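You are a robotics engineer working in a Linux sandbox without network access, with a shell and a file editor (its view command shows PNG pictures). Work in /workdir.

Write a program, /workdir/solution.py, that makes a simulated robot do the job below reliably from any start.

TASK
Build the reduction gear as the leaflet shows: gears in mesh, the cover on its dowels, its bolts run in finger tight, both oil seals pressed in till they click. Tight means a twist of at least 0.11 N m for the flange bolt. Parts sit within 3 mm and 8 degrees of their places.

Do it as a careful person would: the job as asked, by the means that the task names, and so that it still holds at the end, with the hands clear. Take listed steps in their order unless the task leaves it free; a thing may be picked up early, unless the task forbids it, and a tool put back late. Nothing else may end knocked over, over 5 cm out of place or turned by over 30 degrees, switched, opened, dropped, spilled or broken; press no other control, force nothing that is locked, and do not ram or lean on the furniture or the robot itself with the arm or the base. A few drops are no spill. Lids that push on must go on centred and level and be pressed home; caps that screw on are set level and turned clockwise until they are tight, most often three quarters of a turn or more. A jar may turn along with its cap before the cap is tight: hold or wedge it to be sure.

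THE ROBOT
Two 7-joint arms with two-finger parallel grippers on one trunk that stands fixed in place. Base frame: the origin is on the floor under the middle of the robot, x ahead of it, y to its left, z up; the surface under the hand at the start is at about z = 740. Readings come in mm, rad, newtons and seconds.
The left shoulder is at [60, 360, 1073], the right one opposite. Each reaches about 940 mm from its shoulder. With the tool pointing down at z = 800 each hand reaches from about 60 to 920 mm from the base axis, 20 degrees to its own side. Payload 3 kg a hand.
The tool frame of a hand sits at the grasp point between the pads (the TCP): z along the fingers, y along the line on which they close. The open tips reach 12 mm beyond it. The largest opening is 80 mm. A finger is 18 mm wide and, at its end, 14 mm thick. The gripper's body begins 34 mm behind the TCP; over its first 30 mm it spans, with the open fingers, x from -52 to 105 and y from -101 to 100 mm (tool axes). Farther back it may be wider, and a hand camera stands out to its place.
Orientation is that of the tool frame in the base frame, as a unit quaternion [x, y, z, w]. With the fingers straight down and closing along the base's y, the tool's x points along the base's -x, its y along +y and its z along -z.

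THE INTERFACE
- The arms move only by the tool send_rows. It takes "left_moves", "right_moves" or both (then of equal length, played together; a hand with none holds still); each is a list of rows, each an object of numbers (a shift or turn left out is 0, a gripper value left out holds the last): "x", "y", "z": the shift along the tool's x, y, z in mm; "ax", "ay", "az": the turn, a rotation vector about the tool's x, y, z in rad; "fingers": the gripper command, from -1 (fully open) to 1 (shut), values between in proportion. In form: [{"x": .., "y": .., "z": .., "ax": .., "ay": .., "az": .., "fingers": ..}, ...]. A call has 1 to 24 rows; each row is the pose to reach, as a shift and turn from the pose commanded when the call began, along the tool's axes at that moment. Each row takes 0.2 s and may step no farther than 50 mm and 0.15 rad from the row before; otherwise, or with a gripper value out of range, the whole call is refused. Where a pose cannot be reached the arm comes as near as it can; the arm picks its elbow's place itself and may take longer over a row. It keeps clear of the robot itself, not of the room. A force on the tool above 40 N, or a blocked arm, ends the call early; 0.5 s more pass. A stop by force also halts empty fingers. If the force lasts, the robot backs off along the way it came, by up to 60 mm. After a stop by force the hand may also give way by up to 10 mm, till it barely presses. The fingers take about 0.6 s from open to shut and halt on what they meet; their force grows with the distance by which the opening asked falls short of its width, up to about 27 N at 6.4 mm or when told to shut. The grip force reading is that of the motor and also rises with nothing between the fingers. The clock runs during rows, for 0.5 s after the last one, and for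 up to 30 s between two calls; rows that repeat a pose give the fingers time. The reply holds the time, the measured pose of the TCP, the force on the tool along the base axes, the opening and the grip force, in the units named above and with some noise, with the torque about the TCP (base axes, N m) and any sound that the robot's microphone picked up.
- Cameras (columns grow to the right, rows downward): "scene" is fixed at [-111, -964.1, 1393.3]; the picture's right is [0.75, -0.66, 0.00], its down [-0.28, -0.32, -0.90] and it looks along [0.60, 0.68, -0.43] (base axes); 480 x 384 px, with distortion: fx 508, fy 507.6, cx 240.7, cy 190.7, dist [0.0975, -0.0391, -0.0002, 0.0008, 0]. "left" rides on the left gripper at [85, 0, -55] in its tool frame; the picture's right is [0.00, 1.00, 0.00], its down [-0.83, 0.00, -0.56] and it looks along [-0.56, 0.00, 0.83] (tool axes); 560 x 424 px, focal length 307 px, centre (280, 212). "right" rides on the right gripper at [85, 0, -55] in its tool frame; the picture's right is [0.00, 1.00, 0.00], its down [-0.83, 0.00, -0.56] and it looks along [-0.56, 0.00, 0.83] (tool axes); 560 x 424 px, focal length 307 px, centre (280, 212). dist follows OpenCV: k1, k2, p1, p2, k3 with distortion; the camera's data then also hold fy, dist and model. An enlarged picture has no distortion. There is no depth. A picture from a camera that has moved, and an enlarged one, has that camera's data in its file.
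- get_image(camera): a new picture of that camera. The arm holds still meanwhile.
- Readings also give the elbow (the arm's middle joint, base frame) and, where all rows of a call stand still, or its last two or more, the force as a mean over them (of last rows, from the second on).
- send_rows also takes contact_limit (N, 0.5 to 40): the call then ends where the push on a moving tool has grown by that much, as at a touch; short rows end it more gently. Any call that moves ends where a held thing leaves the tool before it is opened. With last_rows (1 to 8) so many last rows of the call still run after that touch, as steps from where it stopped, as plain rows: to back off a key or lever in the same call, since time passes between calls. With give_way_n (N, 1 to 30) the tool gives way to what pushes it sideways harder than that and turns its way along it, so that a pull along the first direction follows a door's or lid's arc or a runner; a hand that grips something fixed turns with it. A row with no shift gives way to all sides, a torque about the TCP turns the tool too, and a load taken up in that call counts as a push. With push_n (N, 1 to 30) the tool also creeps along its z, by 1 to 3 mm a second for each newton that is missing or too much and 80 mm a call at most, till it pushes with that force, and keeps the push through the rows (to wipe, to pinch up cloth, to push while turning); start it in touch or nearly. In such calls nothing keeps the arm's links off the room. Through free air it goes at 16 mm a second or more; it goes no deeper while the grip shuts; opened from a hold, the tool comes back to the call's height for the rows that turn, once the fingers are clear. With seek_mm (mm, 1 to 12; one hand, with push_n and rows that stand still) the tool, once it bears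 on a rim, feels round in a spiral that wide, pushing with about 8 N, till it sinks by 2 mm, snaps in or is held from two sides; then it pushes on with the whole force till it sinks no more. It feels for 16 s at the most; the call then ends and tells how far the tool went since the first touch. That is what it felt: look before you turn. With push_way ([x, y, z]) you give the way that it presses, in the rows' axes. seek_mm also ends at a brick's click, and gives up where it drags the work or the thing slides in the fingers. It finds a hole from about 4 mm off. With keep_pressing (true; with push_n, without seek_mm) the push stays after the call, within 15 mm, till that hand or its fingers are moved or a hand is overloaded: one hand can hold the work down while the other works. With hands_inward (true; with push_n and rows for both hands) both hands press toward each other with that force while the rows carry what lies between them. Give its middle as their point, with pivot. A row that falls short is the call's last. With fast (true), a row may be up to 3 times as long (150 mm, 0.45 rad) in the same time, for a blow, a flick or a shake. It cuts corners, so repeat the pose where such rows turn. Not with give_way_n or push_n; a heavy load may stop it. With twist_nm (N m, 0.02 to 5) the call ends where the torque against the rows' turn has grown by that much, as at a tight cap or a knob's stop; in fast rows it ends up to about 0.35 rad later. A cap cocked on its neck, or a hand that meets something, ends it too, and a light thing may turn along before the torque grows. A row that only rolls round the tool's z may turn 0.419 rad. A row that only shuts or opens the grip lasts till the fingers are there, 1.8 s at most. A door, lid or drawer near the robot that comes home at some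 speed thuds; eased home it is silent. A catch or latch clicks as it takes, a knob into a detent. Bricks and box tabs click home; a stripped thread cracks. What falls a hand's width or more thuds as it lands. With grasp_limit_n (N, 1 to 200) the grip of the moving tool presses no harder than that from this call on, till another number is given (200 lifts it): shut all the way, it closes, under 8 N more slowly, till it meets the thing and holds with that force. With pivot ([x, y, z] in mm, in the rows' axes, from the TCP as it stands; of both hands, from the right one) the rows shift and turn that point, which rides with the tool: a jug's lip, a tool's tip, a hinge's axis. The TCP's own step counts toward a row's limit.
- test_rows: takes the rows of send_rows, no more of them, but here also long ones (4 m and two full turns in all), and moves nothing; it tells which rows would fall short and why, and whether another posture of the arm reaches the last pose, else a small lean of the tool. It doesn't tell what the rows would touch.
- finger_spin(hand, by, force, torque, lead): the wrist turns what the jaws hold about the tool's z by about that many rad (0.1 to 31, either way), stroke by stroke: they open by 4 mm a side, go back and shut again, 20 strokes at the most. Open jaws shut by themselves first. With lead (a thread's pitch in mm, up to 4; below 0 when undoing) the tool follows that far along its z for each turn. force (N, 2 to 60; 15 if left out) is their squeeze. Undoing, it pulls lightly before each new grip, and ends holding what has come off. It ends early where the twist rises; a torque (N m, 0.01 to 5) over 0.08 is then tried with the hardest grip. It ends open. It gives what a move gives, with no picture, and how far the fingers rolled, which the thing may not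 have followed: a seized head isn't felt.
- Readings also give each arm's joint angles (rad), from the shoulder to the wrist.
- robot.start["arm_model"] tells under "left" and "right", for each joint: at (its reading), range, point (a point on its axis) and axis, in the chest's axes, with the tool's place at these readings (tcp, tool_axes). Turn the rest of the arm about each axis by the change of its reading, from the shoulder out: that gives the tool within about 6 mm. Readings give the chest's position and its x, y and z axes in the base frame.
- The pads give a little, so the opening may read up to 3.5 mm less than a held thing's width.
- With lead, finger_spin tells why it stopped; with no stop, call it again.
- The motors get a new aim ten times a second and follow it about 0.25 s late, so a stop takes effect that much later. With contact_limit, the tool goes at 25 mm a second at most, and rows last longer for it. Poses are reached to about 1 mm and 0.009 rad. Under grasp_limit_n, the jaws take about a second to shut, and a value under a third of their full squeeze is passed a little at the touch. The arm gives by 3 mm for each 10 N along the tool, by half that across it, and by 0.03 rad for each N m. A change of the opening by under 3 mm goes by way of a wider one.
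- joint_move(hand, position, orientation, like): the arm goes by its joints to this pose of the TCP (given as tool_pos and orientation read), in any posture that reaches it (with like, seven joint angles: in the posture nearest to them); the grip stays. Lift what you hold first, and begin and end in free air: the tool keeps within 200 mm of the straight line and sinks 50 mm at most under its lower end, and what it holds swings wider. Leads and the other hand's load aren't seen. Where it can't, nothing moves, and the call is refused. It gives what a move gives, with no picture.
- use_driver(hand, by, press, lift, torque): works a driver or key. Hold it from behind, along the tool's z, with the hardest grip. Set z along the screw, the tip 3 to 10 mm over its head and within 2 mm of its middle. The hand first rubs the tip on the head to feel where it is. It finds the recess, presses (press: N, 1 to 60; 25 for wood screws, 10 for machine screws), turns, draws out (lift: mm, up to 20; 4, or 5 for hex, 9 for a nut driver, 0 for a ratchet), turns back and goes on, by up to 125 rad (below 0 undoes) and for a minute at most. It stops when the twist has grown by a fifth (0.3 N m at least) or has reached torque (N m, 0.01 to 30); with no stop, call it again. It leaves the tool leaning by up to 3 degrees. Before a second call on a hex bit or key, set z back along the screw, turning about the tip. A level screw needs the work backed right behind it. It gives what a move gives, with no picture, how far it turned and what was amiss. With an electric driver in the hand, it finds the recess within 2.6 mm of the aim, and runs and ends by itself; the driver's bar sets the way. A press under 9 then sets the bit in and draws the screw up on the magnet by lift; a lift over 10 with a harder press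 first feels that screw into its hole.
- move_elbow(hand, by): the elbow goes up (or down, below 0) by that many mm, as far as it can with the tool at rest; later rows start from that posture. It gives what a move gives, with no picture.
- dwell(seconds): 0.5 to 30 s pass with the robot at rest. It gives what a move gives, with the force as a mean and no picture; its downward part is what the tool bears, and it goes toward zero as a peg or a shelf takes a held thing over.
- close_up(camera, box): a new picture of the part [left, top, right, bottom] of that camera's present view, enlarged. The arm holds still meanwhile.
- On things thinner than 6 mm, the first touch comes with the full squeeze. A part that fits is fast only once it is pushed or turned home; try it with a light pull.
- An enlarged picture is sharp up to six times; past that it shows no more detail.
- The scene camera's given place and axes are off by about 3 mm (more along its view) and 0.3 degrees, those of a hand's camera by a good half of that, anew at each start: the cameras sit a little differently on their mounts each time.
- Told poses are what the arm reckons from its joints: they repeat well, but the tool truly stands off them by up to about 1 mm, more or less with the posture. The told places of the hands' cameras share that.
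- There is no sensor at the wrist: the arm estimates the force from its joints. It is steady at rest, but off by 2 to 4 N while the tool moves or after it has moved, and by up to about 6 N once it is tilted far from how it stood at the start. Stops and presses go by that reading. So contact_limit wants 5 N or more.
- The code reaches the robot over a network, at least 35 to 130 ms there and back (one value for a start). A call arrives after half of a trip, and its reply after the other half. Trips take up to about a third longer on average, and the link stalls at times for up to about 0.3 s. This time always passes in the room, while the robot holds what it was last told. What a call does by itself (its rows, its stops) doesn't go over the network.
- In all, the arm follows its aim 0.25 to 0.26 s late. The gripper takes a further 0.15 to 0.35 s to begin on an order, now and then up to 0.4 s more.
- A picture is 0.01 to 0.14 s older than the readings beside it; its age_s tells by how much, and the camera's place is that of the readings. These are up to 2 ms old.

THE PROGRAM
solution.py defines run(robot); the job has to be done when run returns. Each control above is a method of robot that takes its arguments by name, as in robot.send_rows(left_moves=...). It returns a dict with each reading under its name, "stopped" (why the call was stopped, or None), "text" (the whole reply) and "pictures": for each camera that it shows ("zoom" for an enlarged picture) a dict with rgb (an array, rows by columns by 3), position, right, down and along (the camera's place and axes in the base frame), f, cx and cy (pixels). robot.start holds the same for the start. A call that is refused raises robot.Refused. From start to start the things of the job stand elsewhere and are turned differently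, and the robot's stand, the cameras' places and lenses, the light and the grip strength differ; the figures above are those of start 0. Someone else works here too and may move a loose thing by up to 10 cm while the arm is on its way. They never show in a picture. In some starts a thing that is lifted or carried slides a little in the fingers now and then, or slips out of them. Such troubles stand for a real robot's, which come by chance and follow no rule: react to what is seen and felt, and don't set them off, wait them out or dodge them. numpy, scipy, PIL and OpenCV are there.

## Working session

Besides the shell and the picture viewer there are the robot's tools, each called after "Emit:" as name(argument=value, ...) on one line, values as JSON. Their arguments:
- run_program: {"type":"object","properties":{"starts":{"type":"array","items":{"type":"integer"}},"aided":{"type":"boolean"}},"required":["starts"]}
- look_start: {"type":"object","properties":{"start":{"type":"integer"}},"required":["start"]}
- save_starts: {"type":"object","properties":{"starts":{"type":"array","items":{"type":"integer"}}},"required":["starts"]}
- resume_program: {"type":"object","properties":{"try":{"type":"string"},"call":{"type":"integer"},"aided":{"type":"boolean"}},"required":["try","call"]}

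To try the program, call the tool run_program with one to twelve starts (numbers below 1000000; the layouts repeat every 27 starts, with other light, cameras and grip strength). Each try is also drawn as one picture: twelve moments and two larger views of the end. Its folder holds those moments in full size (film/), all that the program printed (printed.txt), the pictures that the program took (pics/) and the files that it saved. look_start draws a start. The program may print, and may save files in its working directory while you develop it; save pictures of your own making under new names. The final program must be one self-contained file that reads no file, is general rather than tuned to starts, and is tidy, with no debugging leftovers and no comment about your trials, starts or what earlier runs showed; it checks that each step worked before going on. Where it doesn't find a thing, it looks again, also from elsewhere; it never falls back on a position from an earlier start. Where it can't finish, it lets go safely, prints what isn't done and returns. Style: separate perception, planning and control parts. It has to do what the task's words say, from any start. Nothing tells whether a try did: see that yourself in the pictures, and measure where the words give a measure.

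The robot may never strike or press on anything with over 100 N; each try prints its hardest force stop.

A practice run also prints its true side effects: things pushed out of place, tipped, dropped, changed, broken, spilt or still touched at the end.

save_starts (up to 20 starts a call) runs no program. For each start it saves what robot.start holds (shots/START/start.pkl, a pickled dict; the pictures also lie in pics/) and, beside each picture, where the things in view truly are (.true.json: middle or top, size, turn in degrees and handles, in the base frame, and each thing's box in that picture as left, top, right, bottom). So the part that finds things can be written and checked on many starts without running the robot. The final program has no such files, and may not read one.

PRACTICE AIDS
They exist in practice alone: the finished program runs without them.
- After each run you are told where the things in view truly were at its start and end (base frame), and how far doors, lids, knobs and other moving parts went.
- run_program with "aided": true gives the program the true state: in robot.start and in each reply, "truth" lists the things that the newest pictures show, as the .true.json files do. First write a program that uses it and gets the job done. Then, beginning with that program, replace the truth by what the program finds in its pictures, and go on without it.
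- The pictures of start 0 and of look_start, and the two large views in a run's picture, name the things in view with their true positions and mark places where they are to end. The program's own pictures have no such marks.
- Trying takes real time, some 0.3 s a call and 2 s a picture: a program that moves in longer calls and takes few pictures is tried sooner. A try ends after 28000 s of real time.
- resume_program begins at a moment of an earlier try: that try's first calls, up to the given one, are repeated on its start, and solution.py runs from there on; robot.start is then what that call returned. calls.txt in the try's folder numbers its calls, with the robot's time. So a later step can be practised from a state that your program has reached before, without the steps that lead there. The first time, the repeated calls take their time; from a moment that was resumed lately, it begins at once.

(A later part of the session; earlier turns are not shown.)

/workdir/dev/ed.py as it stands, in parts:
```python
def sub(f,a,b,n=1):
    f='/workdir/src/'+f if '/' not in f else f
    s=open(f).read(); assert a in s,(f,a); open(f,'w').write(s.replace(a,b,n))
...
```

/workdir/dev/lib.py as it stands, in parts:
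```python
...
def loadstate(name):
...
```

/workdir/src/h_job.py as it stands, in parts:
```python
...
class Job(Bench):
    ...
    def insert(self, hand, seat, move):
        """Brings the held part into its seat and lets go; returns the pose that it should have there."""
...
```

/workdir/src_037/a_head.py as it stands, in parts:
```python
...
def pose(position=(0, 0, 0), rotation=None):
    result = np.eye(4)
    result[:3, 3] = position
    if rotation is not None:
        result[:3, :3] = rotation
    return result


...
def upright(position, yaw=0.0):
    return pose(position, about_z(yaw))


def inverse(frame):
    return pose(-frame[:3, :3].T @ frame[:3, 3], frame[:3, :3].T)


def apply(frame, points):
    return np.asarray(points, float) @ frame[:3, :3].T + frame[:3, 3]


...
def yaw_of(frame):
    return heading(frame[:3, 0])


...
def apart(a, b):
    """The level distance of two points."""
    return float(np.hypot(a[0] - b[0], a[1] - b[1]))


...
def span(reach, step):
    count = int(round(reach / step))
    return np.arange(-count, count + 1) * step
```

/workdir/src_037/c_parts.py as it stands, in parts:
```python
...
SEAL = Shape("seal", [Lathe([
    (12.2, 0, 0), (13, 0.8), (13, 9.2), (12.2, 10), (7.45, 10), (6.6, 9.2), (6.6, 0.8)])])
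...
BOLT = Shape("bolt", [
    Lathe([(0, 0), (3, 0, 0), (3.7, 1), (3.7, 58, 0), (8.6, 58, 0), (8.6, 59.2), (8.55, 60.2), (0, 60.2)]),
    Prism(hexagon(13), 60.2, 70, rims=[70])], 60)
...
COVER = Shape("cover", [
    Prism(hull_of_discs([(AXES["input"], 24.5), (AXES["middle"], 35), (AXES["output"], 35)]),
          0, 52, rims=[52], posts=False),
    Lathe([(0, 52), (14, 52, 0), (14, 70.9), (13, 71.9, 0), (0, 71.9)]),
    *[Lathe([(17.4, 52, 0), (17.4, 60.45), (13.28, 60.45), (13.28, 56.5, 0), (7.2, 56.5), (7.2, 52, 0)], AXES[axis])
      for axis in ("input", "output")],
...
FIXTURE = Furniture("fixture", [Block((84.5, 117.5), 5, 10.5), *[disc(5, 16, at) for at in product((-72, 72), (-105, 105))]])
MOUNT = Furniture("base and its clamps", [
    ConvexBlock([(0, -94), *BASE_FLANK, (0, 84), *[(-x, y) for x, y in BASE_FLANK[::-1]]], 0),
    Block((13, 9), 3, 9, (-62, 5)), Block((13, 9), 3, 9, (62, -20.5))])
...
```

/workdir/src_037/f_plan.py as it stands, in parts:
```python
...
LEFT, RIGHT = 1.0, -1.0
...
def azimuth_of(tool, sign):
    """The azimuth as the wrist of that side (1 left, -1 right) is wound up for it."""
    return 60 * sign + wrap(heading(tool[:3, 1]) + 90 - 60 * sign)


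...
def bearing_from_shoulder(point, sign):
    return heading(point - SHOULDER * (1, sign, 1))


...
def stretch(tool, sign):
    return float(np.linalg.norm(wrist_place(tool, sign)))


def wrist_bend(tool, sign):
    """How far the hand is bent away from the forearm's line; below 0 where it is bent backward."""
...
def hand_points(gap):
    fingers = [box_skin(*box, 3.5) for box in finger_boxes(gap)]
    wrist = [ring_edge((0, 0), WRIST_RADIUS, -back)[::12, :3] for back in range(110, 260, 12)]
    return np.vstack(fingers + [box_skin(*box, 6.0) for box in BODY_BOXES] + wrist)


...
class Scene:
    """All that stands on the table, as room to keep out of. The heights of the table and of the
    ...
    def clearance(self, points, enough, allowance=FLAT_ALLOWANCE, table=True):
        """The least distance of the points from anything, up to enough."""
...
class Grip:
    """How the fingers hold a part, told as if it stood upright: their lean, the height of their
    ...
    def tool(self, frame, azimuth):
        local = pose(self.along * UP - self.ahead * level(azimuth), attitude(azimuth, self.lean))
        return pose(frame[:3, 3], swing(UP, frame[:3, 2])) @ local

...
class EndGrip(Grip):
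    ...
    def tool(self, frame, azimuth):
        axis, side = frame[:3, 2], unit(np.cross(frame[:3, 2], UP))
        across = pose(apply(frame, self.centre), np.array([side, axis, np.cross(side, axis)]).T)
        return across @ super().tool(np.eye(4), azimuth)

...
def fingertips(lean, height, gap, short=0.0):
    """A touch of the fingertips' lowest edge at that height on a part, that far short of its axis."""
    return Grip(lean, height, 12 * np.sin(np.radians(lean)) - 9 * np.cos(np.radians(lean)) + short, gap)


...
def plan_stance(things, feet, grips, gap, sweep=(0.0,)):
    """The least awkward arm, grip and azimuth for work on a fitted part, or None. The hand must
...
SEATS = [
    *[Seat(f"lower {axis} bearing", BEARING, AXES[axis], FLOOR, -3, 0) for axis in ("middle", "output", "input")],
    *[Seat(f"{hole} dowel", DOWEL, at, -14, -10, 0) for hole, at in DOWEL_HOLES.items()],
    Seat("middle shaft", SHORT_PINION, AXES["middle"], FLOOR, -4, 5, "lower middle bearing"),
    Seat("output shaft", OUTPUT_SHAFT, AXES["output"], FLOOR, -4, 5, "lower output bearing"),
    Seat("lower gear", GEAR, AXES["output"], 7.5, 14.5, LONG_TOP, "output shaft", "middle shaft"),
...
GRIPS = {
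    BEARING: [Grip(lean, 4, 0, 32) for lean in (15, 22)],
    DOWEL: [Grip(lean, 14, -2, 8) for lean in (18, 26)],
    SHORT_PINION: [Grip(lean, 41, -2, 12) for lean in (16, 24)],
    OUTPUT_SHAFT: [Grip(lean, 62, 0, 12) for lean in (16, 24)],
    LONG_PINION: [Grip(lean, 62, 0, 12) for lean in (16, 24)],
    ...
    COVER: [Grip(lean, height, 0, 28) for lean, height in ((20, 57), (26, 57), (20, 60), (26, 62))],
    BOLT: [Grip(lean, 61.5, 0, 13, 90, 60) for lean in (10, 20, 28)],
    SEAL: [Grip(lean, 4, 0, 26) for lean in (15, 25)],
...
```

```bash
cd /workdir; sed -n 330,600p src/h_job.py; cat dev/lib.py dev/x_full.py dev/hook.py
```

```text
    """Fits the parts, one seat after the other."""

    def __init__(self, robot):
        super().__init__(robot)
        self.done = []

    def fitted_for(self, hand):
        """The fitted parts by name, each with its pose as that hand would see it."""
        return {name: (part.kind, hand.base @ inverse(self.base) @ part.frame) for name, part in self.fitted.items()}

    def plan(self, seat, parts, signs=(LEFT, RIGHT)):
        in_the_open = [thing for thing in self.loose(*NEEDED) if thing.rack is None]
        return plan_step(self.things, in_the_open, parts, apply(self.base, (*seat.at, seat.release)),
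                         seat_yaws(seat, self.base, self.fitted), signs)

    # ---- putting a part in

    def find_entry(self, hand, seat):
        """Looks at the seat; returns where the part's foot is to enter it."""
        fitted, nominal = self.fitted_for(hand), apply(hand.base, (*seat.at, seat.entry))
        shape, frame = fitted.pop(seat.guide, (BASE, hand.base))
        mouth = apply(inverse(frame), nominal)
        if shape in (BASE, COVER):
            pivot = np.array([*mouth[:2], min(mouth[2], shape.height)])
            view = hand.look(apply(frame, pivot + ring_edge((0, 0), 48, 0)[::20, :3]))
            belief = Belief(frame, (1, 1, 0.6), (0.05, 0.05, 0.1), pivot)
        else:
            view = hand.look(box_points(shape, frame, 4))
            belief = Belief(frame, (0.7, 0.7, 0.6), (0.5, 0.5, 5 if shape.period else 0.01))
        fit = refine([view], shape, frame, belief, [(hand.load.shape, hand.tool @ hand.load.held), *fitted.values()])
        return apply(fit.frame, mouth) if fit.score > 0.3 else nominal

    def yaw_near(self, seat, yaw):
        choices = seat_yaws(seat, self.base, self.fitted)
        if choices is None:
            return yaw
        yaws, costs = choices
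        return yaws[np.argmin(costs + (wrap(yaws - yaw) / 2) ** 2)]

    def lower_in(self, hand, seat, entry):
        """Lowers the part from the pose entry to where it is let go. Where it sticks at the entry
        it is tried a little aside, and where teeth or flats stick, a little turned."""
        depth = seat.entry - seat.release - hand.load.grip.early
        goal = shifted(entry, -depth * UP) @ inverse(hand.load.held)
        high = hand.lower(goal, (depth + 12, depth + 6, depth + 1.5, 0))
        if high > 1.2:
            high = hand.lower(goal)
        trials = [shifted(goal, 1.3 * level(angle)) for angle in (0, 180, 60, 240, 120, 300)] if high > depth - 3 else []
        if seat.shape is GEAR or seat.mate:
            twists = [turned(goal, about_z(side * twist), entry[:3, 3]) for twist in (2.5, 5, 8, 12) for side in (1, -1)]
            trials = twists + trials if depth < 15 else trials + twists
        for trial in trials:
            if high < 1.2:
                break
            hand.nudge(2.5 * UP)
            hand.move(shifted(trial, (high + 2.5) * UP))
            high = hand.lower(trial)
        return high < 1.2

    def insert(self, hand, seat, move):
        """Brings the held part into its seat and lets go; returns the pose that it should have there."""
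        load = hand.load
        hover = upright(apply(hand.base, (*seat.at, seat.entry + HOVER)), yaw_of(move.target))
        self.travel(hand, hover @ inverse(load.held))
        spin = load.shape.period / 2 if move.part.stray and load.shape.slim else 6
        for _ in range(3):
            view = hand.look(box_points(load.shape, hand.tool @ load.held, 5))
            load.held = fit_held(view, load.shape, load.held, load.grip.height + 5, spin).frame
            entry = upright(self.find_entry(hand, seat), self.yaw_near(seat, yaw_of(hand.tool @ load.held)))
            if self.lower_in(hand, seat, entry):
                home = upright(entry[:3, 3] + (seat.home - seat.entry) * UP, yaw_of(hand.tool @ load.held))
                self.let_go(hand, seat.entry - seat.release - load.grip.early)
                return home
            hand.move(shifted(entry, HOVER * UP) @ inverse(load.held), step=10)
        raise Trouble(f"the {load.shape.name} does not go in")

    # ---- making sure that it is home

    def look_at_seat(self, hand, seat, home):
        """The pose of the part in its seat, or None if it shows there from no side."""
        others = [(SLAB, hand.base), *self.fitted_for(hand).values()]
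        heights = np.arange(-3, min(seat.entry - seat.home, 20) + 3, 1.0)
        swivels = [None] * (lean_of(hand.tool) > 0 and apart(hand.place, home[:3, 3]) < 30) + [10, 70]
        for swivel in swivels:
            if swivel is not None:
                self.face(hand, apply(home, UP * seat.shape.height), 130 + seat.shape.radius, swivel)
            fit = fit_seated(hand.look(box_points(seat.shape, home, 4)), seat.shape, home, heights, others)
            if fit.score > 0.42 and fit.frame[2, 3] > home[2, 3] - SEATED_WITHIN:
                return fit.frame
        return None

    def press(self, seat, swivel=0):
        """Presses the part down with the fingertips, astride a shaft that comes through it."""
        shape = seat.shape
        gap = {SEAL: 16, BEARING: 16, GEAR: 24, SLEEVE: 14}.get(shape, 4)
        top = face_height(shape)
        tips = [fingertips(lean, top, gap) for lean in (8, 16, 24, 32)]
        foot = apply(self.base, (*seat.at, seat.home))
        others = [thing for thing in self.things if thing.kind in (MOUNT, COVER) or apart(thing.foot, foot) > 2]
        stance = plan_stance(others, [foot], tips, gap, (0, swivel))
        if stance is not None:
            sign, grip, azimuth = stance
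            hand = self.call_on(sign)
            tool = grip.tool(pose(apply(hand.base, (*seat.at, seat.home))), azimuth + swivel)
            self.travel(hand, shifted(tool, 30 * UP), gap)
            hand.lower(tool, (seat.entry - seat.home - top + 3, 3) if shape is SEAL else (3,))
            hand.push_down(PRESS_N)
            hand.move(shifted(tool, 30 * UP), step=10)

    def note_fitted(self, seat, yaw):
        self.fitted[seat.name] = Thing(seat.shape, upright(apply(self.base, (*seat.at, seat.home)), yaw))
        self.things.append(self.fitted[seat.name])

    def confirm(self, hand, seat, home):
        """Sees that the part sits in its seat, and presses it down if it stayed high."""
        frame = self.look_at_seat(hand, seat, home)
        if frame is not None and frame[2, 3] > home[2, 3] + SEATED_WITHIN:
            self.press(seat)
            frame = self.look_at_seat(self.call_on(hand.sign), seat, home)
        if frame is None:
            raise Trouble(f"the {seat.shape.name} is not in its seat")
        if frame[2, 3] > home[2, 3] + SEATED_WITHIN:
            self.things.append(Thing(seat.shape, frame, stray=True))
            raise Trouble(f"the {seat.shape.name} stays too high")
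        self.note_fitted(seat, yaw_of(frame))

    def seals_home(self):
        """A seal snaps as it goes home, and pops if it comes out again."""
        return self.sounds.count("snap") - self.sounds.count("pop")

    def click_in(self, seat):
        seals = [other for other in SEATS[:SEATS.index(seat) + 1] if other.shape is SEAL]
        for swivel in (0, 60, -60, 90):
            for seal in seals[::-1] if swivel else [seat]:
                self.press(seal, swivel)
                if self.seals_home() >= len(seals):
                    return self.note_fitted(seat, 0)
        raise Trouble("the seal does not click")

    # ---- running a bolt in

    def find_head(self, hand, seat):
        """The pose of the bolt in its hole."""
        frame = hand.base @ pose((*seat.at, 0))
        view = hand.look(apply(frame, corners_of((-13, -13, 54), (13, 13, 74))))
        fit = fit_bolt(view, frame, range(-8, 3), [self.fitted_for(hand)["cover"]])
        return fit.frame if fit.score > 0.3 else None

    def run_in(self, seat):
        """Turns the bolt about its own axis, a sixth of a turn to a grip. It is tight when its head
        is down and a turn that starts square on its flats forces the fingers apart."""
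        bolt = self.fitted[seat.name]
        feet = [apply(self.base, (*seat.at, height)) for height in (seat.home, BOLT_TIGHT)]
        stance = plan_stance([thing for thing in self.things if thing is not bolt], feet, GRIPS[BOLT], BOLT_GAP, span(35, 5))
        if stance is None:
            raise Trouble("no arm has room to turn the bolt")
        sign, grip, middle = stance
        hand, resisted = self.call_on(sign), False
        down = hand.base[2, 3] + BOLT_TIGHT

        def resists(foot, start, end):
            foot[2] = max(foot[2] - (start - end) / 360 * BOLT_PITCH, down)
            return bool(hand.move(grip.tool(pose(foot), end), rest=0)) or hand.gap > grip.width - 0.25

        for attempt in range(7):
            self.travel(hand, grip.tool(hand.base @ pose((*seat.at, 22)), middle + 10 * (attempt % 2)), BOLT_GAP)
            frame = self.find_head(hand, seat)
            if frame is None:
                continue
            foot, last = frame[:3, 3].copy(), resisted and frame[2, 3] < down + 2
            start = middle + min(10 + wrap(yaw_of(frame) + grip.phase - middle - 10, 60), 35)
            hand.lower(grip.tool(pose(foot), start), (12, 4, 0))
            for _ in range(1 if last else 36):
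                hand.set_gap(0, BOLT_GRIP_N)
                half = max(start - 24, middle - 35) if last else max(start - 30, middle - 30)
                resisted = resists(foot, start, half) or (not last and resists(foot, half, middle - 30))
                if resisted or last:
                    break
                start = middle + 30
                hand.move(hand.aim, grip.tool(pose(foot), start), gap=BOLT_GAP)
            hand.move(hand.aim, shifted(hand.aim, 22 * UP), gap=BOLT_GAP, step=10)
            if last and resisted:
                bolt.frame = pose(feet[1])
                return
        raise Trouble("the bolt does not get tight")

    # ---- the steps

    def advance(self, hand, seat, move):
        """Carries out the move, as planned anew once the part has been looked at."""
        part = move.part
        self.inspect(hand, move)
        move = self.plan(seat, [part] if part.kind is seat.shape else self.loose(seat.shape), [hand.sign])
        if move is None or move.part is not part:
            return
        if move.grip is None:
            return self.shove(hand, move)
        self.pick(hand, move)
        if move.detour:
            self.set_down(hand, move.target @ inverse(hand.load.held))
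        else:
            self.secure(hand, seat, self.insert(hand, seat, move))

    def secure(self, hand, seat, home):
        if seat.shape is SEAL:
            self.click_in(seat)
        else:
            self.confirm(hand, seat, home)

    def recover(self, hand, seat, part):
        """After a trouble with the part: it may have fallen into its seat, back to where it was, or anywhere."""
        home = hand.base @ pose((*seat.at, seat.home))
        over_seat = apart(hand.place, home[:3, 3]) < 40
        self.free_hand(hand)
        if over_seat and self.lacks(seat.shape) and self.look_at_seat(hand, seat, home) is not None:
            with suppress(Trouble):
                return self.secure(hand, seat, home)
        if self.lacks(part.kind):
            self.things.append(replace(part, stray=True))
        self.search(part.kind, hand.sign)

    def fit(self, seat):
        """Gets a part into the seat. One that strayed is used first, as it may be in the way."""
        for _ in range(MOVES_A_PART):
            if self.lacks(seat.shape):
                self.search(seat.shape, LEFT)
            parts = self.loose(seat.shape)
            strays = [part for part in parts if part.stray]
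            move = (strays and self.plan(seat, strays[:1])) or self.plan(seat, [part for part in parts if not part.stray] or parts[-1:])
            if move is None:
                raise Trouble(f"no arm can bring the {seat.shape.name} to its place")
            hand = self.call_on(move.sign)
            try:
                self.advance(hand, seat, move)
            except Trouble as trouble:
                print(f"{seat.name}: {trouble}")
                self.recover(hand, seat, move.part)
            if seat.name in self.fitted:
                return
        raise Trouble(f"the {seat.shape.name} could not be fitted")

    def mount(self, seat):
        self.fit(seat)
        if seat.shape is BOLT:
            self.run_in(seat)
        self.done.append(seat.name)
        self.memories[self.active.sign][-1] = Memory(self.overview(self.active), self.things)

    def withdraw(self):
        """Leaves both hands empty and clear of the work."""
        for hand in sorted(self.hands.values(), key=lambda hand: hand.place[2]):
            try:
                if hand.load is not None or hand.place[2] < TABLE + 110:
                    self.free_hand(hand)
                self.park(hand)
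            except Trouble as trouble:
                print(f"while withdrawing: {trouble}")


def run(robot):
    job = Job(robot)
    try:
        job.survey()
        for seat in SEATS:
            job.mount(seat)
    except Trouble as trouble:
        print(f"Stopped: {trouble}.")
    job.withdraw()
    undone = [seat.name for seat in SEATS if seat.name not in job.done]
    print(f"Not done: {', '.join(undone)}." if undone else "The gear is built.")
import sys,glob,pickle,json,os
_src=''.join(open(f).read() for f in sorted(glob.glob('/workdir/src/[a-y]_*.py')))
exec(compile(_src,'all','exec'))
from PIL import Image
np.set_printoptions(precision=2,suppress=True,linewidth=170)
def corr(dl):
    dl=np.array(dl,float);return pose(dl[:3],turn(-dl[3:]/1000))
ML=corr([-0.91,-1.57,0.8,-0.11,-0.92,3.06]);MR=corr([-1.01,-0.2,-0.12,-0.43,-1.48,3.71])
def loadpic(f):
    if f.endswith('.pkl'): return pickle.load(open(f,'rb'))
    d=json.load(open(f[:-4]+'.json'));d['rgb']=np.array(Image.open(f).convert('RGB'));return d
def overlay(view,shape,frame,others=(),sc=1.0,crop=False,text=None):
    im=np.clip(255*(view.rgb/255.)**.8,0,255).astype(np.uint8)
    im=cv2.resize(im,None,fx=sc,fy=sc,interpolation=cv2.INTER_CUBIC)
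    P,D=visible_edges(view,shape,frame,others)
    if len(P):
        o=apply(frame,P);u=view.project(o);off,su=view.nearest_edges(u,view.normals(o,D@frame[:3,:3].T),2)
        u=(u+.5)*sc-.5
        for p,s in zip(u,su*np.exp(-(off/2)**2)): cv2.circle(im,tuple(int(a) for a in np.round(p*16)),12,(0,255,0) if s>.4 else (255,0,0),-1,cv2.LINE_AA,4)
        if crop:
            a=np.maximum(u.min(0)-20,0).astype(int);b=(u.max(0)+20).astype(int);im=im[a[1]:b[1],a[0]:b[0]].copy()
    if text: cv2.putText(im,text,(3,13),0,0.45,(255,255,0),1)
    return im
def sheet(ims,out,W=1900):
    rows=[[]];w=0
    for i in ims:
        if w+i.shape[1]>W and rows[-1]: rows.append([]);w=0
        rows[-1].append(i);w+=i.shape[1]
    H=[max(i.shape[0] for i in r) for r in rows];M=np.zeros((sum(H),max(sum(i.shape[1] for i in r) for r in rows),3),np.uint8);y=0
    for r,h in zip(rows,H):
        x=0
        for i in r: M[y:y+i.shape[0],x:x+i.shape[1]]=i;x+=i.shape[1]
        y+=h
    Image.fromarray(M).save(out)
def loadview(f,M=None):
    v=View.__new__(View);v.__dict__=pickle.load(open(f,'rb'))
    if M is not None: v.camera=v.told@M
    return v
def label(im,t):
    im=im.copy();cv2.putText(im,t,(3,13),0,0.45,(255,255,0),1);return im
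def truth(st): return json.load(open(f'/workdir/shots/{st}/pics/000_scene.true.json'))['things']
KINDS = {k.name: k for k in list(globals().values()) if isinstance(k, (Shape, Furniture))}
class Unpk(pickle.Unpickler):
    def persistent_load(s, name): return KINDS[name]
def loadstate(name):
    st = Unpk(open(f'/workdir/runs/{name}.state', 'rb')).load()
    st['things'] = [Thing(**t) for t in st['things']]; st['fitted'] = {k: st['things'][i] for k, i in st['fitted'].items()}
    for s, ms in list(st.get('mem', {}).items()):
        out = []
        for d, feet in ms:
            v = View.__new__(View); v.__dict__ = d; m = Memory(v, [Thing(**t) for t in feet]); out.append(m)
        st['mem'][s] = out
    return st
_run, _survey, _mount = run, Bench.survey, Job.mount
def _sv(job):
    if STATE: return restore(job, STATE)
    _survey(job); DEV.base = job.base
    for h in job.hands.values(): print(h.side, h.correction[:3, 3], turn_of(h.correction[:3, :3]) * 1000, h.base[:3, 3], round(yaw_of(h.base), 2))
    print('; '.join(f'{t.kind.name} {t.foot[0]:.0f},{t.foot[1]:.0f},{yaw_of(t.frame):.0f}' for t in job.things))
    dump(job, 's00')
def _mt(job, seat):
    i = SEATS.index(seat)
    if seat.name in job.fitted or i in SKIP or i >= STOP: return
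    print('==', seat.name); _mount(job, seat); dump(job, f's{i+1:02d}')
Bench.survey, Job.mount = _sv, _mt
def run(robot):
    robot = begin(robot)
    try: _run(robot)
    except Exception: traceback.print_exc(file=sys.stdout)
    print('END call', DEV.n, 't', DEV.t, 'wall', round(time.time() - T0))


# ---------------- development hook (not part of the final program) ----------------
import sys, pickle, os, time, traceback, io
from PIL import Image
np.set_printoptions(precision=2, suppress=True, linewidth=170)
class DEV: n = 0; t = 0; pic = 0; base = np.eye(4); last_rows = 0; tests = False; verbose = True
class Spy:
    def __init__(s, robot):
        s._r = robot; s.Refused = robot.Refused; s.start = robot.start; DEV.t = robot.start['time_s']
    def __getattr__(s, name):
        f = getattr(s._r, name)
        def call(**kw):
            rep = f(**kw); DEV.n += 1; DEV.t = rep.get('time_s', DEV.t)
            if name == 'send_rows': DEV.last_rows = DEV.n
            extra = [l for l in rep['text'].split('\n') if l and not l.startswith(('left_', 'right_', 'chest', 'time_s')) and 'joints allow' not in l]
            if name not in ('close_up', 'get_image') and (rep.get('stopped') or extra) and (name != 'test_rows' or DEV.tests):
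                
                msg = ' | '.join(extra).replace('; the commanded pose now lies on the row\'s line, as far along as the tool got', '').replace('the force on the tool changed by as much as was asked', 'touch')
                if not (name == 'send_rows' and msg.endswith('touch') and len(extra) == 1): print(f'    [{DEV.n} {name} t={DEV.t}]', msg[:500])
            return rep
        return call
def keep(view, name):
    pickle.dump({k: v for k, v in dict(view.__dict__, _slopes={}, _maps={}).items() if k not in ('tones', 'free_pixels')}, open(name + '.pkl', 'wb'))
def rel(frame):
    f = inverse(DEV.base) @ frame
    return f'{f[:3,3]} yaw {yaw_of(f):.1f} tilt {np.degrees(f[:2,2])}'
def draw(view, shape, frame, others, name):
    im = np.clip(255 * (view.rgb / 255.) ** .8, 0, 255).astype(np.uint8)
    P, D = visible_edges(view, shape, frame, others)
    if len(P):
        o = apply(frame, P); u = view.project(o); off, su = view.nearest_edges(u, view.normals(o, D @ frame[:3, :3].T), 2)
        for p, s in zip(u, su * np.exp(-(off / 2) ** 2)): cv2.circle(im, tuple(int(a) for a in np.round(p * 16)), 12, (0, 255, 0) if s > .4 else (255, 0, 0), -1, cv2.LINE_AA, 4)
    Image.fromarray(im).save(name + '.jpg', quality=88)
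_depth = [0]
def _logged(f, kind):
    def g(views, shape, *a, **k):
        _depth[0] += 1
        try: fit = f(views, shape, *a, **k)
        finally: _depth[0] -= 1
        if _depth[0] == 0 and shape is not BASE or (_depth[0] == 0 and DEV.base[2, 3]):
            view = views if kind in ('held', 'standing', 'seated', 'bolt') else views[-1]
            frame = view.tool @ fit.frame if kind == 'held' else fit.frame
            others = k.get('others', next((x for x in a if isinstance(x, list) and x and isinstance(x[0], tuple)), ()))
            name = f'v{DEV.n:04d}_{DEV.pic}'; DEV.pic += 1
            draw(view, shape, frame, others, name); keep(view, name)
            if kind == 'stray': keep(views[0], name + 'a'); draw(views[0], shape, frame, (), name + 'a'); print('     middle', apply(frame, shape.middle), 'axis', frame[:3, 2])
            if kind == 'held':
                d = view.tool @ a[0]; az = view.tool[:3, 1]; A = np.array([np.cross(az, UP), az, UP]); p = UP * a[1]
                print(f'  {name} held {shape.name} {fit.score:.2f} moved {A @ (apply(frame, p) - apply(d, p))} turned {np.degrees(A @ turn_of(frame[:3,:3] @ d[:3,:3].T))} gap {view.gap}')
            else: print(f'  {name} {kind} {shape.name} {fit.score:.2f} {rel(frame)}')
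        return fit
    return g
refine, best_fit, fit_standing, fit_held = _logged(refine, 'refine'), _logged(best_fit, 'best'), _logged(fit_standing, 'standing'), _logged(fit_held, 'held')
fit_seated, fit_stray = _logged(fit_seated, 'seated'), _logged(fit_stray, 'stray')
_fb = _logged(lambda view, shape, frame, heights, others, f=fit_bolt: f(view, frame, heights, others), 'bolt')
fit_bolt = lambda view, frame, heights, others: _fb(view, BOLT, frame, heights, others)
def _quiet(f):
    def g(*a, **k):
        _depth[0] += 1
        try: return f(*a, **k)
        finally: _depth[0] -= 1
    return g
match_flats = _quiet(match_flats)
_gf = _quiet(Bench.guess_falls)
def _guess(self, hand, views, shape):
    for k, v in enumerate(views): keep(v, f'search{DEV.n:04d}_{k}')
    save_state(self, f'search{DEV.n:04d}')
    t = time.time(); r = _gf(self, hand, views, shape)
    print(f'  search{DEV.n:04d} {hand.side} guesses', len(r), round(time.time() - t), 's', ' | '.join(f'{f.middle.round(0)}' for f in r[:6]))
    return r
Bench.guess_falls = _guess
_sh = Bench.shove
def _shove(self, hand, move):
    print(f'  SHOVE {hand.side} {move.part.kind.name} strain {move.strain:.1f} by {move.target[:3,3] - move.part.foot} from {move.pick[:3,3]}'); _sh(self, hand, move)
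Bench.shove = _shove
_ps = plan_step
def plan_step(things, loose, parts, *a):
    t = time.time(); r = _ps(things, loose, parts, *a)
    if r is None or time.time() - t > 8: print('  plan_step', 'NONE' if r is None else '', round(time.time() - t), 's')
    return r
_move, _gap, _read = Hand.move, Hand.set_gap, Hand.read
def _r(self, reply, *a, **k):
    self.reply = reply; self.force = np.array(reply[self.side + '_ft_force']); return _read(self, reply, *a, **k)
def _m(self, *goals, **k):
    r = _move(self, *goals, **k)
    e = self.tool[:3, 3] - goals[-1][:3, 3]
    if DEV.verbose and 'contact_limit' not in k and (r or np.linalg.norm(e) > 4):
        print(f'  {DEV.n} move {self.side} z {self.tool[2,3]-DEV.base[2,3]:.1f} err {e} F {self.force} gap {self.gap} j {np.array(self.joints)}', {a: b for a, b in k.items() if a not in ('step', 'rest', 'gap')})
    if k.get('rest') == 0 and self.gap > 12.5: print(f'  {DEV.n} stroke gap {self.gap} T {self.reply[self.side+"_torque"]}')
    return r
def _g(self, gap, *a, **k):
    _gap(self, gap, *a, **k)
    if DEV.verbose and a != (BOLT_GRIP_N,): print(f'  {DEV.n} gap {gap} -> {self.gap} gf {self.reply[self.side+"_gripper_force"]} F {self.force}')
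_lower, _push = Hand.lower, Hand.push_down
def _l(self, goal, *a, **k):
    r = _lower(self, goal, *a, **k)
    if DEV.verbose: print(f'  {DEV.n} lower err {self.tool[:3,3]-goal[:3,3]} F {self.force}' + (f' j {np.array(self.joints)} bend {wrist_bend(self.tool, self.sign):.0f}' if not 0 < lean_of(self.tool) < 30 or self.joints[5] < 0.1 else ''))
    return r
def _pd(self, f, *a):
    p = self.place.copy(); _push(self, f, *a); print(f'  {DEV.n} push went {self.place - p} z {self.place[2] - self.base[2,3]:.1f} F {self.force}')
Hand.move, Hand.set_gap, Hand.lower, Hand.read, Hand.push_down = _m, _g, _l, _r, _pd
KINDS = {k.name: k for k in list(globals().values()) if isinstance(k, (Shape, Furniture))}
class Pk(pickle.Pickler):
    def persistent_id(s, o): return o.name if isinstance(o, (Shape, Furniture)) else None
class Unpk(pickle.Unpickler):
    def persistent_load(s, name): return KINDS[name]
def save_state(job, name):
    things = job.things
    mem = {s: [({k: v for k, v in dict(m.view.__dict__, _slopes={}, _maps={}).items() if k not in ('tones', 'free_pixels')}, [dict(t.__dict__) for t in m.things]) for m in ms] for s, ms in job.memories.items()}
    st = dict(n=DEV.n, things=[dict(t.__dict__) for t in things], fitted={k: things.index(t) for k, t in job.fitted.items() if t in things}, base=job.base,
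              hands={s: (h.correction, h.base) for s, h in job.hands.items()}, mem=mem)
    with open(name + '.state', 'wb') as f: Pk(f).dump(st)
def dump(job, name):
    job.hands[LEFT].robot.dwell(seconds=0.5); save_state(job, name)
    print('STATE', name, 'call', DEV.n, 't', DEV.t, 'wall', round(time.time() - T0))
def restore(job, path):
    st = Unpk(open(path, 'rb')).load(); DEV.n = st['n']
    job.things = [Thing(**t) for t in st['things']]; job.fitted = {k: job.things[i] for k, i in st['fitted'].items()}
    job.base = DEV.base = st['base']; job.sounds += ['snap'] * sum('seal' in k for k in job.fitted)
    for s, h in job.hands.items(): h.correction, h.base = st['hands'][s]
    for s, ms in st.get('mem', {}).items():
        job.memories[s] = []
        for d, feet in ms:
            v = View.__new__(View); v.__dict__ = d; m = Memory(v, [Thing(**t) for t in feet]); job.memories[s].append(m)
def begin(robot):
    global T0; T0 = time.time()
    sys.stdout = open('log.txt', 'w', buffering=1)
    return Spy(robot)
_pick = Bench.pick
def _p(self, hand, move):
    DEV.base = hand.base
    pl = move.target @ inverse(move.part.frame) @ move.pick
    print(f'  plan {hand.side} {move.part.kind.name} strain {move.strain:.1f} lean {move.grip.lean} pick {azimuth_of(move.pick, hand.sign):.0f} place {azimuth_of(pl, hand.sign):.0f}', f'DETOUR to {move.target[:3,3]}' if move.detour else '')
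    return _pick(self, hand, move)
Bench.pick = _p
def joints(h): return np.array(h.reply[h.side + '_joint angles'])

_sw = Hand.swing_to
def _s(self, goal):
    a = joints(self); _sw(self, goal); print('  straighten', a, joints(self))
Hand.swing_to = _s
```

```bash
cd /workdir/dev; cat > /tmp/b.py <<'E'
from lib import *
st=loadstate('037_start67/fail15'); things,fitted,base=st['things'],st['fitted'],st['base']
print(base[:3,3],yaw_of(base))
seat=SEATS[15]; bolt=fitted[seat.name]
scene=Scene([t for t in things if t is not bolt])
feet=[apply(base,(*seat.at,h)) for h in (0,-6)]
def why(tool,gap,sign):
    reach=stretch(tool,sign); sw=sign*(azimuth_of(tool,sign)-bearing_from_shoulder(tool[:3,3],sign))
    pts=apply(tool,hand_points(gap)); 
    return f'r{reach:.0f}/s{sw:.0f}/b{wrist_bend(tool,sign):.0f}/c{scene.clearance(pts,7):.1f}'
for sign in (RIGHT,LEFT):
  for grip in GRIPS[BOLT]:
    print(sign,grip.lean)
    print('  ',' '.join(f'{az}:{why(grip.tool(pose(feet[1]),az),19,sign)}' for az in range(-90,181,15)))
E
cp /tmp/b.py t_b.py; python t_b.py
```

```text
[790.77   0.49 763.85] 0.13353016509135057
-1.0 10
   -90:r708/s111/b71/c4.1 -75:r699/s96/b65/c3.6 -60:r690/s81/b59/c3.5 -45:r682/s66/b54/c3.5 -30:r674/s51/b50/c2.2 -15:r668/s36/b46/c0.7 0:r664/s21/b44/c2.6 15:r662/s6/b43/c1.1 30:r662/s-9/b43/c0.5 45:r664/s-24/b44/c3.9 60:r669/s-39/b47/c4.1 75:r676/s-54/b51/c4.1 90:r683/s-69/b55/c4.1 105:r692/s-84/b60/c4.1 120:r701/s261/b66/c4.1 135:r710/s246/b72/c4.1 150:r718/s231/b80/c0.5 165:r725/s216/b84/c1.1 180:r729/s201/b86/c2.6
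-1.0 20
   -90:r724/s111/b85/c3.6 -75:r706/s96/b70/c3.6 -60:r688/s81/b59/c3.5 -45:r671/s66/b50/c3.5 -30:r656/s51/b42/c0.2 -15:r645/s36/b34/c0.7 0:r637/s21/b29/c2.6 15:r633/s6/b26/c1.2 30:r634/s-9/b26/c1.2 45:r638/s-24/b30/c2.7 60:r647/s-39/b36/c3.6 75:r659/s-54/b43/c3.6 90:r674/s-69/b52/c3.6 105:r692/s-84/b61/c3.6 120:r710/s261/b73/c3.6 135:r728/s246/b86/c2.8 150:r743/s231/b90/c1.2 165:r757/s216/b93/c1.2 180:r766/s201/b96/c2.6
-1.0 28
   -90:r737/s111/b89/c3.5 -75:r712/s96/b75/c3.5 -60:r687/s81/b61/c3.5 -45:r664/s66/b49/c3.5 -30:r644/s51/b38/c-1.1 -15:r629/s36/b27/c0.5 0:r620/s21/b19/c2.6 15:r615/s6/b13/c1.5 30:r616/s-9/b14/c2.2 45:r621/s-24/b21/c3.5 60:r632/s-39/b30/c3.5 75:r648/s-54/b40/c3.5 90:r669/s-69/b51/c3.5 105:r692/s-84/b64/c3.5 120:r718/s261/b80/c3.5 135:r742/s246/b90/c3.5 150:r764/s231/b96/c2.2 165:r782/s216/b100/c1.5 180:r795/s201/b103/c2.6
1.0 10
   -90:r750/s-59/b70/c4.1 -75:r743/s-44/b67/c3.6 -60:r737/s-29/b66/c3.5 -45:r734/s-14/b64/c3.5 -30:r733/s1/b64/c2.2 -15:r735/s16/b64/c0.7 0:r738/s31/b66/c2.6 15:r744/s46/b68/c1.1 30:r751/s61/b70/c0.5 45:r759/s76/b73/c3.9 60:r768/s91/b76/c4.1 75:r778/s106/b79/c4.1 90:r786/s121/b82/c4.1 105:r794/s136/b84/c4.1 120:r799/s151/b85/c4.1 135:r803/s166/b86/c4.1 150:r804/s181/b86/c0.5 165:r802/s196/b86/c1.1 180:r798/s211/b85/c2.6
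1.0 20
   -90:r735/s-59/b65/c3.6 -75:r722/s-44/b60/c3.6 -60:r712/s-29/b48/c3.5 -45:r706/s-14/b43/c3.5 -30:r705/s1/b41/c0.2 -15:r707/s16/b43/c0.7 0:r713/s31/b50/c2.6 15:r724/s46/b61/c1.2 30:r737/s61/b66/c1.2 45:r754/s76/b72/c2.7 60:r772/s91/b78/c3.6 75:r790/s106/b83/c3.6 90:r807/s121/b88/c3.6 105:r822/s136/b92/c3.6 120:r833/s151/b95/c3.6 135:r840/s166/b96/c2.8 150:r842/s181/b97/c1.2 165:r839/s196/b96/c1.2 180:r832/s211/b94/c2.6
1.0 28
   -90:r725/s-59/b62/c3.5 -75:r708/s-44/b46/c3.5 -60:r695/s-29/b35/c3.5 -45:r688/s-14/b28/c3.5 -30:r686/s1/b26/c-1.1 -15:r689/s16/b29/c0.5 0:r697/s31/b37/c2.6 15:r710/s46/b48/c1.5 30:r729/s61/b64/c2.2 45:r751/s76/b72/c3.5 60:r775/s91/b80/c3.5 75:r801/s106/b87/c3.5 90:r824/s121/b93/c3.5 105:r845/s136/b98/c3.5 120:r861/s151/b102/c3.5 135:r871/s166/b104/c3.5 150:r874/s181/b105/c2.2 165:r870/s196/b104/c1.5 180:r859/s211/b102/c2.6
```

```bash
cd /workdir/dev; cat > t_b.py <<'E'
from lib import *
import glob
for f in ['037_start67/fail15','037_start64/s16','037_start66/s16','037_start69/s16','037_start63/s16','037_start65/s16']:
    try: st=loadstate(f)
    except Exception as e: print(f,e); continue
    things,fitted,base=st['things'],st['fitted'],st['base']
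    out=[]
    for seat in SEATS[15:18]:
        feet=[apply(base,(*seat.at,h)) for h in (0,-6)]
        s=plan_stance([t for t in things if t is not fitted.get(seat.name)],feet,GRIPS[BOLT],19,span(35,5))
        out.append(None if s is None else (s[0],s[1].lean,s[2]))
    print(f,base[:3,3],round(yaw_of(base),2),out)
E
python t_b.py; grep -h "^left \[\|^right \[" ../runs/03[3-7]*/log.txt | awk '{print}' | sed 's/.*\] \[\(7[0-9][0-9]\)/\1/' | head -50
```

```text
037_start67/fail15 [790.77   0.49 763.85] 0.13 [None, (1.0, 28, np.int64(10)), (1.0, 20, np.int64(-20))]
037_start64/s16 [790.21   0.14 764.  ] -0.03 [(-1.0, 10, np.int64(-65)), (1.0, 28, np.int64(10)), (1.0, 20, np.int64(-20))]
037_start66/s16 [789.37   0.01 764.25] 0.06 [(-1.0, 10, np.int64(-65)), (1.0, 28, np.int64(10)), (1.0, 20, np.int64(-20))]
037_start69/s16 [789.31   0.7  764.03] 0.15 [(-1.0, 10, np.int64(-65)), (1.0, 28, np.int64(10)), (1.0, 20, np.int64(-20))]
037_start63/s16 [790.2    0.31 763.95] 0.05 [(-1.0, 10, np.int64(-65)), (1.0, 28, np.int64(10)), (1.0, 20, np.int64(-20))]
037_start65/s16 [789.58   0.8  764.15] -0.03 [(-1.0, 10, np.int64(-65)), (1.0, 28, np.int64(10)), (1.0, 20, np.int64(-20))]
789.83   0.18 763.91] -0.0
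789.94   0.82 764.2 ] -0.04
790.13   0.25 763.65] 0.02
791.05  -0.46 764.25] 0.01
790.16  -0.22 764.48] -0.15
790.3    0.52 764.15] 0.22
789.02   0.13 764.14] -0.19
789.88   0.39 763.9 ] 0.03
789.49   0.25 764.19] -0.05
789.38  -0.49 764.04] 0.09
789.66  -0.69 763.89] -0.04
790.99  -0.53 764.11] -0.09
789.34  -0.74 764.22] -0.08
789.15  -0.29 763.44] -0.06
790.23  -0.68 764.02] -0.03
789.52   0.55 763.44] 0.13
789.95   0.16 763.86] -0.04
788.75   1.36 763.81] 0.07
790.36  -0.59 763.72] 0.1
790.39  -0.4  763.62] 0.05
789.97  -0.92 764.05] 0.03
791.04   0.53 763.85] 0.09
789.92  -0.13 763.87] -0.02
789.38   0.45 764.02] 0.01
790.41  -0.03 763.96] 0.04
790.01  -0.26 763.76] 0.11
790.08  -0.23 764.22] -0.01
788.78   0.32 764.21] 0.09
789.44   0.33 764.22] 0.01
789.42   0.26 764.07] 0.01
789.71   0.13 764.11] -0.06
790.52  -0.64 763.87] -0.05
790.42  -0.01 763.9 ] 0.06
789.98   0.64 764.  ] 0.05
790.27   0.49 764.02] 0.1
790.16  -0.2  763.97] -0.03
789.52   1.07 764.29] 0.03
789.63   0.53 764.  ] -0.03
789.74   0.23 764.43] 0.0
789.    -0.2  764.08] 0.06
790.34  -0.4  763.81] -0.08
791.2    1.38 763.89] 0.13
790.18   0.35 764.39] 0.08
789.41  -0.28 764.13] 0.11
789.11   0.03 764.25] 0.02
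789.51   1.38 763.81] 0.15
790.     0.6  763.43] -0.06
790.16  -0.55 764.28] 0.09
```

```bash
cd /workdir/dev; cat > t_b.py <<'E'
from lib import *
st=loadstate('037_start64/s20'); things,fitted,base=st['things'],st['fitted'],st['base']
def moved(d,yaw):
    ch=upright(base[:3,3]+d,yaw)@inverse(base)
    mp={id(t):(replace(t,frame=ch@t.frame) if t in fitted.values() or t.kind in (MOUNT,FIXTURE) else t) for t in things}
    return list(mp.values()),{k:mp[id(t)] for k,t in fitted.items()},ch@base
for d,yaw in [((0,0,0),0),((3,0,0),0),((6,0,-1),1),((6,4,-1),-1),((-5,-4,0),0),((12,0,0),0)]:
    th,fi,b=moved(np.array(d,float),yaw); print(d,yaw)
    th0=[t for t in th if t.kind is not SEAL]
    for seat in SEATS[15:18]:
        feet=[apply(b,(*seat.at,h)) for h in (0,-6)]
        out=[]
        for lean in (0,5,10,15,20,28):
            s=plan_stance([t for t in th0 if t is not fi.get(seat.name)],feet,[replace(GRIPS[BOLT][0],lean=lean)],19,span(35,5))
            out.append(f'{lean}:'+('-' if s is None else f'{s[0]:.0f}/{s[2]}'))
        print('  ',seat.name,*out)
    for seat in SEATS[18:]:
        tips=[fingertips(lean,10,16) for lean in (8,16,24,32)]
        foot=apply(b,(*seat.at,seat.home))
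        others=[t for t in th if t.kind in (MOUNT,COVER) or apart(t.foot,foot)>2]
        out=[plan_stance(others,[foot],tips,16,(0,sw)) for sw in (0,60,-60,90)]
        print('  ',seat.name,[None if s is None else (s[0],s[1].lean,int(s[2])) for s in out])
E
time python t_b.py
```

```text
(0, 0, 0) 0
   right bolt 0:-1/-70 5:-1/-65 10:-1/-65 15:- 20:- 28:-
   near bolt 0:1/10 5:1/10 10:1/10 15:1/10 20:1/10 28:1/10
   far bolt 0:- 5:- 10:- 15:1/-20 20:1/-20 28:1/-20
   output seal [(-1.0, 8, -30), (-1.0, 8, -70), (-1.0, 8, -10), (-1.0, 32, -35)]
   input seal [(1.0, 8, 30), (1.0, 8, 10), (1.0, 8, 70), (1.0, 32, -55)]
(3, 0, 0) 0
   right bolt 0:-1/-70 5:-1/-65 10:- 15:- 20:- 28:-
   near bolt 0:1/10 5:1/10 10:1/10 15:1/10 20:1/10 28:1/10
   far bolt 0:- 5:- 10:- 15:1/-20 20:1/-20 28:1/-20
   output seal [(-1.0, 8, -25), (-1.0, 8, -65), (-1.0, 8, -5), (-1.0, 32, -35)]
   input seal [(1.0, 8, 25), (1.0, 8, 5), (1.0, 8, 65), (1.0, 32, -55)]
(6, 0, -1) 1
   right bolt 0:-1/-70 5:-1/-60 10:- 15:- 20:- 28:-
   near bolt 0:1/10 5:-1/15 10:-1/15 15:-1/15 20:-1/15 28:-1/15
   far bolt 0:- 5:- 10:- 15:- 20:1/-20 28:1/-20
   output seal [(-1.0, 16, -30), (-1.0, 8, -55), (-1.0, 8, 5), (-1.0, 32, -35)]
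   input seal [(1.0, 16, 30), (1.0, 8, 0), (1.0, 8, 60), (1.0, 32, -55)]
(6, 4, -1) -1
   right bolt 0:-1/-75 5:-1/-65 10:- 15:- 20:- 28:-
   near bolt 0:1/10 5:1/10 10:1/10 15:1/10 20:1/10 28:1/10
   far bolt 0:- 5:- 10:- 15:- 20:1/-15 28:1/-15
   output seal [(-1.0, 16, -30), (-1.0, 8, -55), (-1.0, 8, 5), (-1.0, 32, -35)]
   input seal [(1.0, 8, 25), (1.0, 8, 0), (1.0, 8, 60), (1.0, 32, -55)]
(-5, -4, 0) 0
   right bolt 0:-1/-70 5:-1/-70 10:-1/-65 15:- 20:- 28:-
   near bolt 0:1/10 5:1/10 10:1/10 15:1/10 20:1/10 28:1/10
   far bolt 0:- 5:- 10:- 15:1/-20 20:1/-20 28:1/-20
   output seal [(-1.0, 8, -30), (-1.0, 8, -75), (-1.0, 8, -15), (-1.0, 32, -35)]
   input seal [(1.0, 8, 30), (1.0, 8, 15), (1.0, 8, 75), (1.0, 32, -55)]
(12, 0, 0) 0
   right bolt 0:-1/-70 5:-1/-60 10:- 15:- 20:- 28:-
   near bolt 0:1/10 5:1/10 10:1/10 15:1/10 20:1/10 28:1/10
   far bolt 0:- 5:- 10:- 15:- 20:1/-15 28:1/-15
   output seal [(-1.0, 16, -30), (-1.0, 16, -55), (-1.0, 16, 5), (-1.0, 32, -35)]
   input seal [(1.0, 16, 30), (1.0, 16, -5), (1.0, 16, 55), (1.0, 32, -55)]
real	0m29.453s
user	0m29.544s
sys	0m0.096s
```

```bash
cd /workdir; python - <<'E'
import sys; sys.path.insert(0,'dev')
from ed import *
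sub('src/f_plan.py',"BOLT: [Grip(lean, 61.5, 0, 13, 90, 60) for lean in (10, 20, 28)],","BOLT: [Grip(lean, 61.5, 0, 13, 90, 60) for lean in (10, 20, 28, 5)],")
E
cat dev/ed.py; cat dev/t_lying.py; ls runs/037_start6*/fail* runs/037_start70/fail*; cat dev/x_inject.py
```

```text
def sub(f,a,b,n=1):
    f='/workdir/src/'+f if '/' not in f else f
    s=open(f).read(); assert a in s,(f,a); open(f,'w').write(s.replace(a,b,n))
def between(f,a,b,new):
    f='/workdir/src/'+f if '/' not in f else f
    s=open(f).read(); i=s.index(a); j=s.index(b,i+1) if b else len(s); open(f,'w').write(s[:i]+new+s[j:])
from t_plan import *
rng=np.random.default_rng(int(sys.argv[1]))
for n in range(int(sys.argv[2])):
    st=rng.integers(20);i=[3,4,5,6,9,10,15,16,17][n%9];seat=SEATS[i]
    B,things=layout(st);job=Job.__new__(Job);job.things=things;job.base=B;job.fitted={}
    for s in SEATS[:i]:
        job.things.remove(job.loose(s.shape)[0]);job.note_fitted(s,0)
    p=job.loose(seat.shape)[0];job.things.remove(p)
    sc=Scene(job.things)
    while True:
        at=p.foot+rng.uniform(0,.9)*(B[:3,3]-p.foot)+rng.normal(0,45,3);at[2]=TABLE
        h=rng.uniform(-180,180)
        f=seat.shape.resting(at,pose(rotation=swing(UP,level(h))))
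        if sc.clearance(apply(f,seat.shape.skin),5,table=False)>=0.5 and at[0]>550: break
    part=Thing(seat.shape,f,stray=True);job.things.append(part);out=[]
    for k in range(4):
        t=time.time();m=job.plan(seat,[part]);t=time.time()-t
        if m is None: out.append(f'FAIL({t:.0f}s)');break
        if m.grip is None: out.append(f'SHOVE {m.strain:.0f} {(m.target-m.part.frame)[:2,3].round()}({t:.0f}s)');m.part.frame=m.target;continue
        pl=m.target@inverse(m.part.frame)@m.pick
        out.append(f"{'L' if m.sign>0 else 'R'}{m.strain:.0f} pick az{azimuth_of(m.pick,m.sign):.0f} lean{lean_of(m.pick):.0f} b{wrist_bend(m.pick,m.sign):.0f} place az{azimuth_of(pl,m.sign):.0f} lean{lean_of(pl):.0f} b{wrist_bend(pl,m.sign):.0f}"+(f' [detour {m.part.kind.name} ->{m.target[:2,3].round()}]' if m.detour else '')+(f'({t:.0f}s)' if t>2 else ''))
        if not m.detour: break
        m.part.frame=m.target
    print(st,seat.name,at[:2].round(),round(h),' | '.join(out),flush=True)
runs/037_start63/fail05.state
runs/037_start63/fail17.state
runs/037_start65/fail17.state
runs/037_start67/fail05.state
runs/037_start67/fail15.state
runs/037_start68/fail05.state
runs/037_start70/fail10.state
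runs/037_start70/fail17.state

_insert, _dropped, _mt2 = Job.insert, set(), Job.mount
def _ins(job, hand, seat, move):
    i = SEATS.index(seat)
    if i not in DROPS or i in _dropped or move.part.stray: return _insert(job, hand, seat, move)
    _dropped.add(i); load = hand.load
    rng = np.random.default_rng(int(abs(hand.place[0] * 10 + hand.place[1] * 100)) + i)
    goal = upright(apply(hand.base, (*seat.at, seat.entry + HOVER)), yaw_of(move.target)) @ inverse(load.held)
    scene = Scene(job.things); points = np.vstack([hand_points(round(hand.gap)), load.points])
    goal = within_reach(scene.raised(goal, points, 8), hand.sign, FULL_REACH)
    frames = hand.rows_through(scene.route(hand.tool, goal, points, hand.sign, TABLE + 25), 30); n = len(frames)
    row = min(int(rng.integers(2, 12)), n - 3); frames = frames[:row + 3]
    rows = [dict(zip(ROW_KEYS, map(float, [*s[:3, 3], *turn_of(s[:3, :3])]))) for s in (inverse(hand.aim) @ f for f in frames)]
    for r in rows[row:]: r['fingers'] = float(1 - (load.grip.width + 14) / 40)
    hand.load = None
    hand.read(hand.call('send_rows', **{hand.side + '_moves': rows}))
    print('DROPPED', load.shape.name, 'row', row, 'of', n, 'from', move.part.foot, 'near', hand.place)
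    raise Trouble('dropped on purpose')
def _mt3(job, seat):
    if any(name and name not in job.fitted for name in (seat.guide, seat.mate)): return
    try: _mt2(job, seat)
    except Trouble as t:
        print('FAILED', seat.name, t); dump(job, f'fail{SEATS.index(seat):02d}')
        for h in job.hands.values():
            if h.load is not None: job.free_hand(h)
Job.insert, Job.mount = _ins, _mt3
if not RUN_IN: Job.run_in = lambda job, seat: None
```

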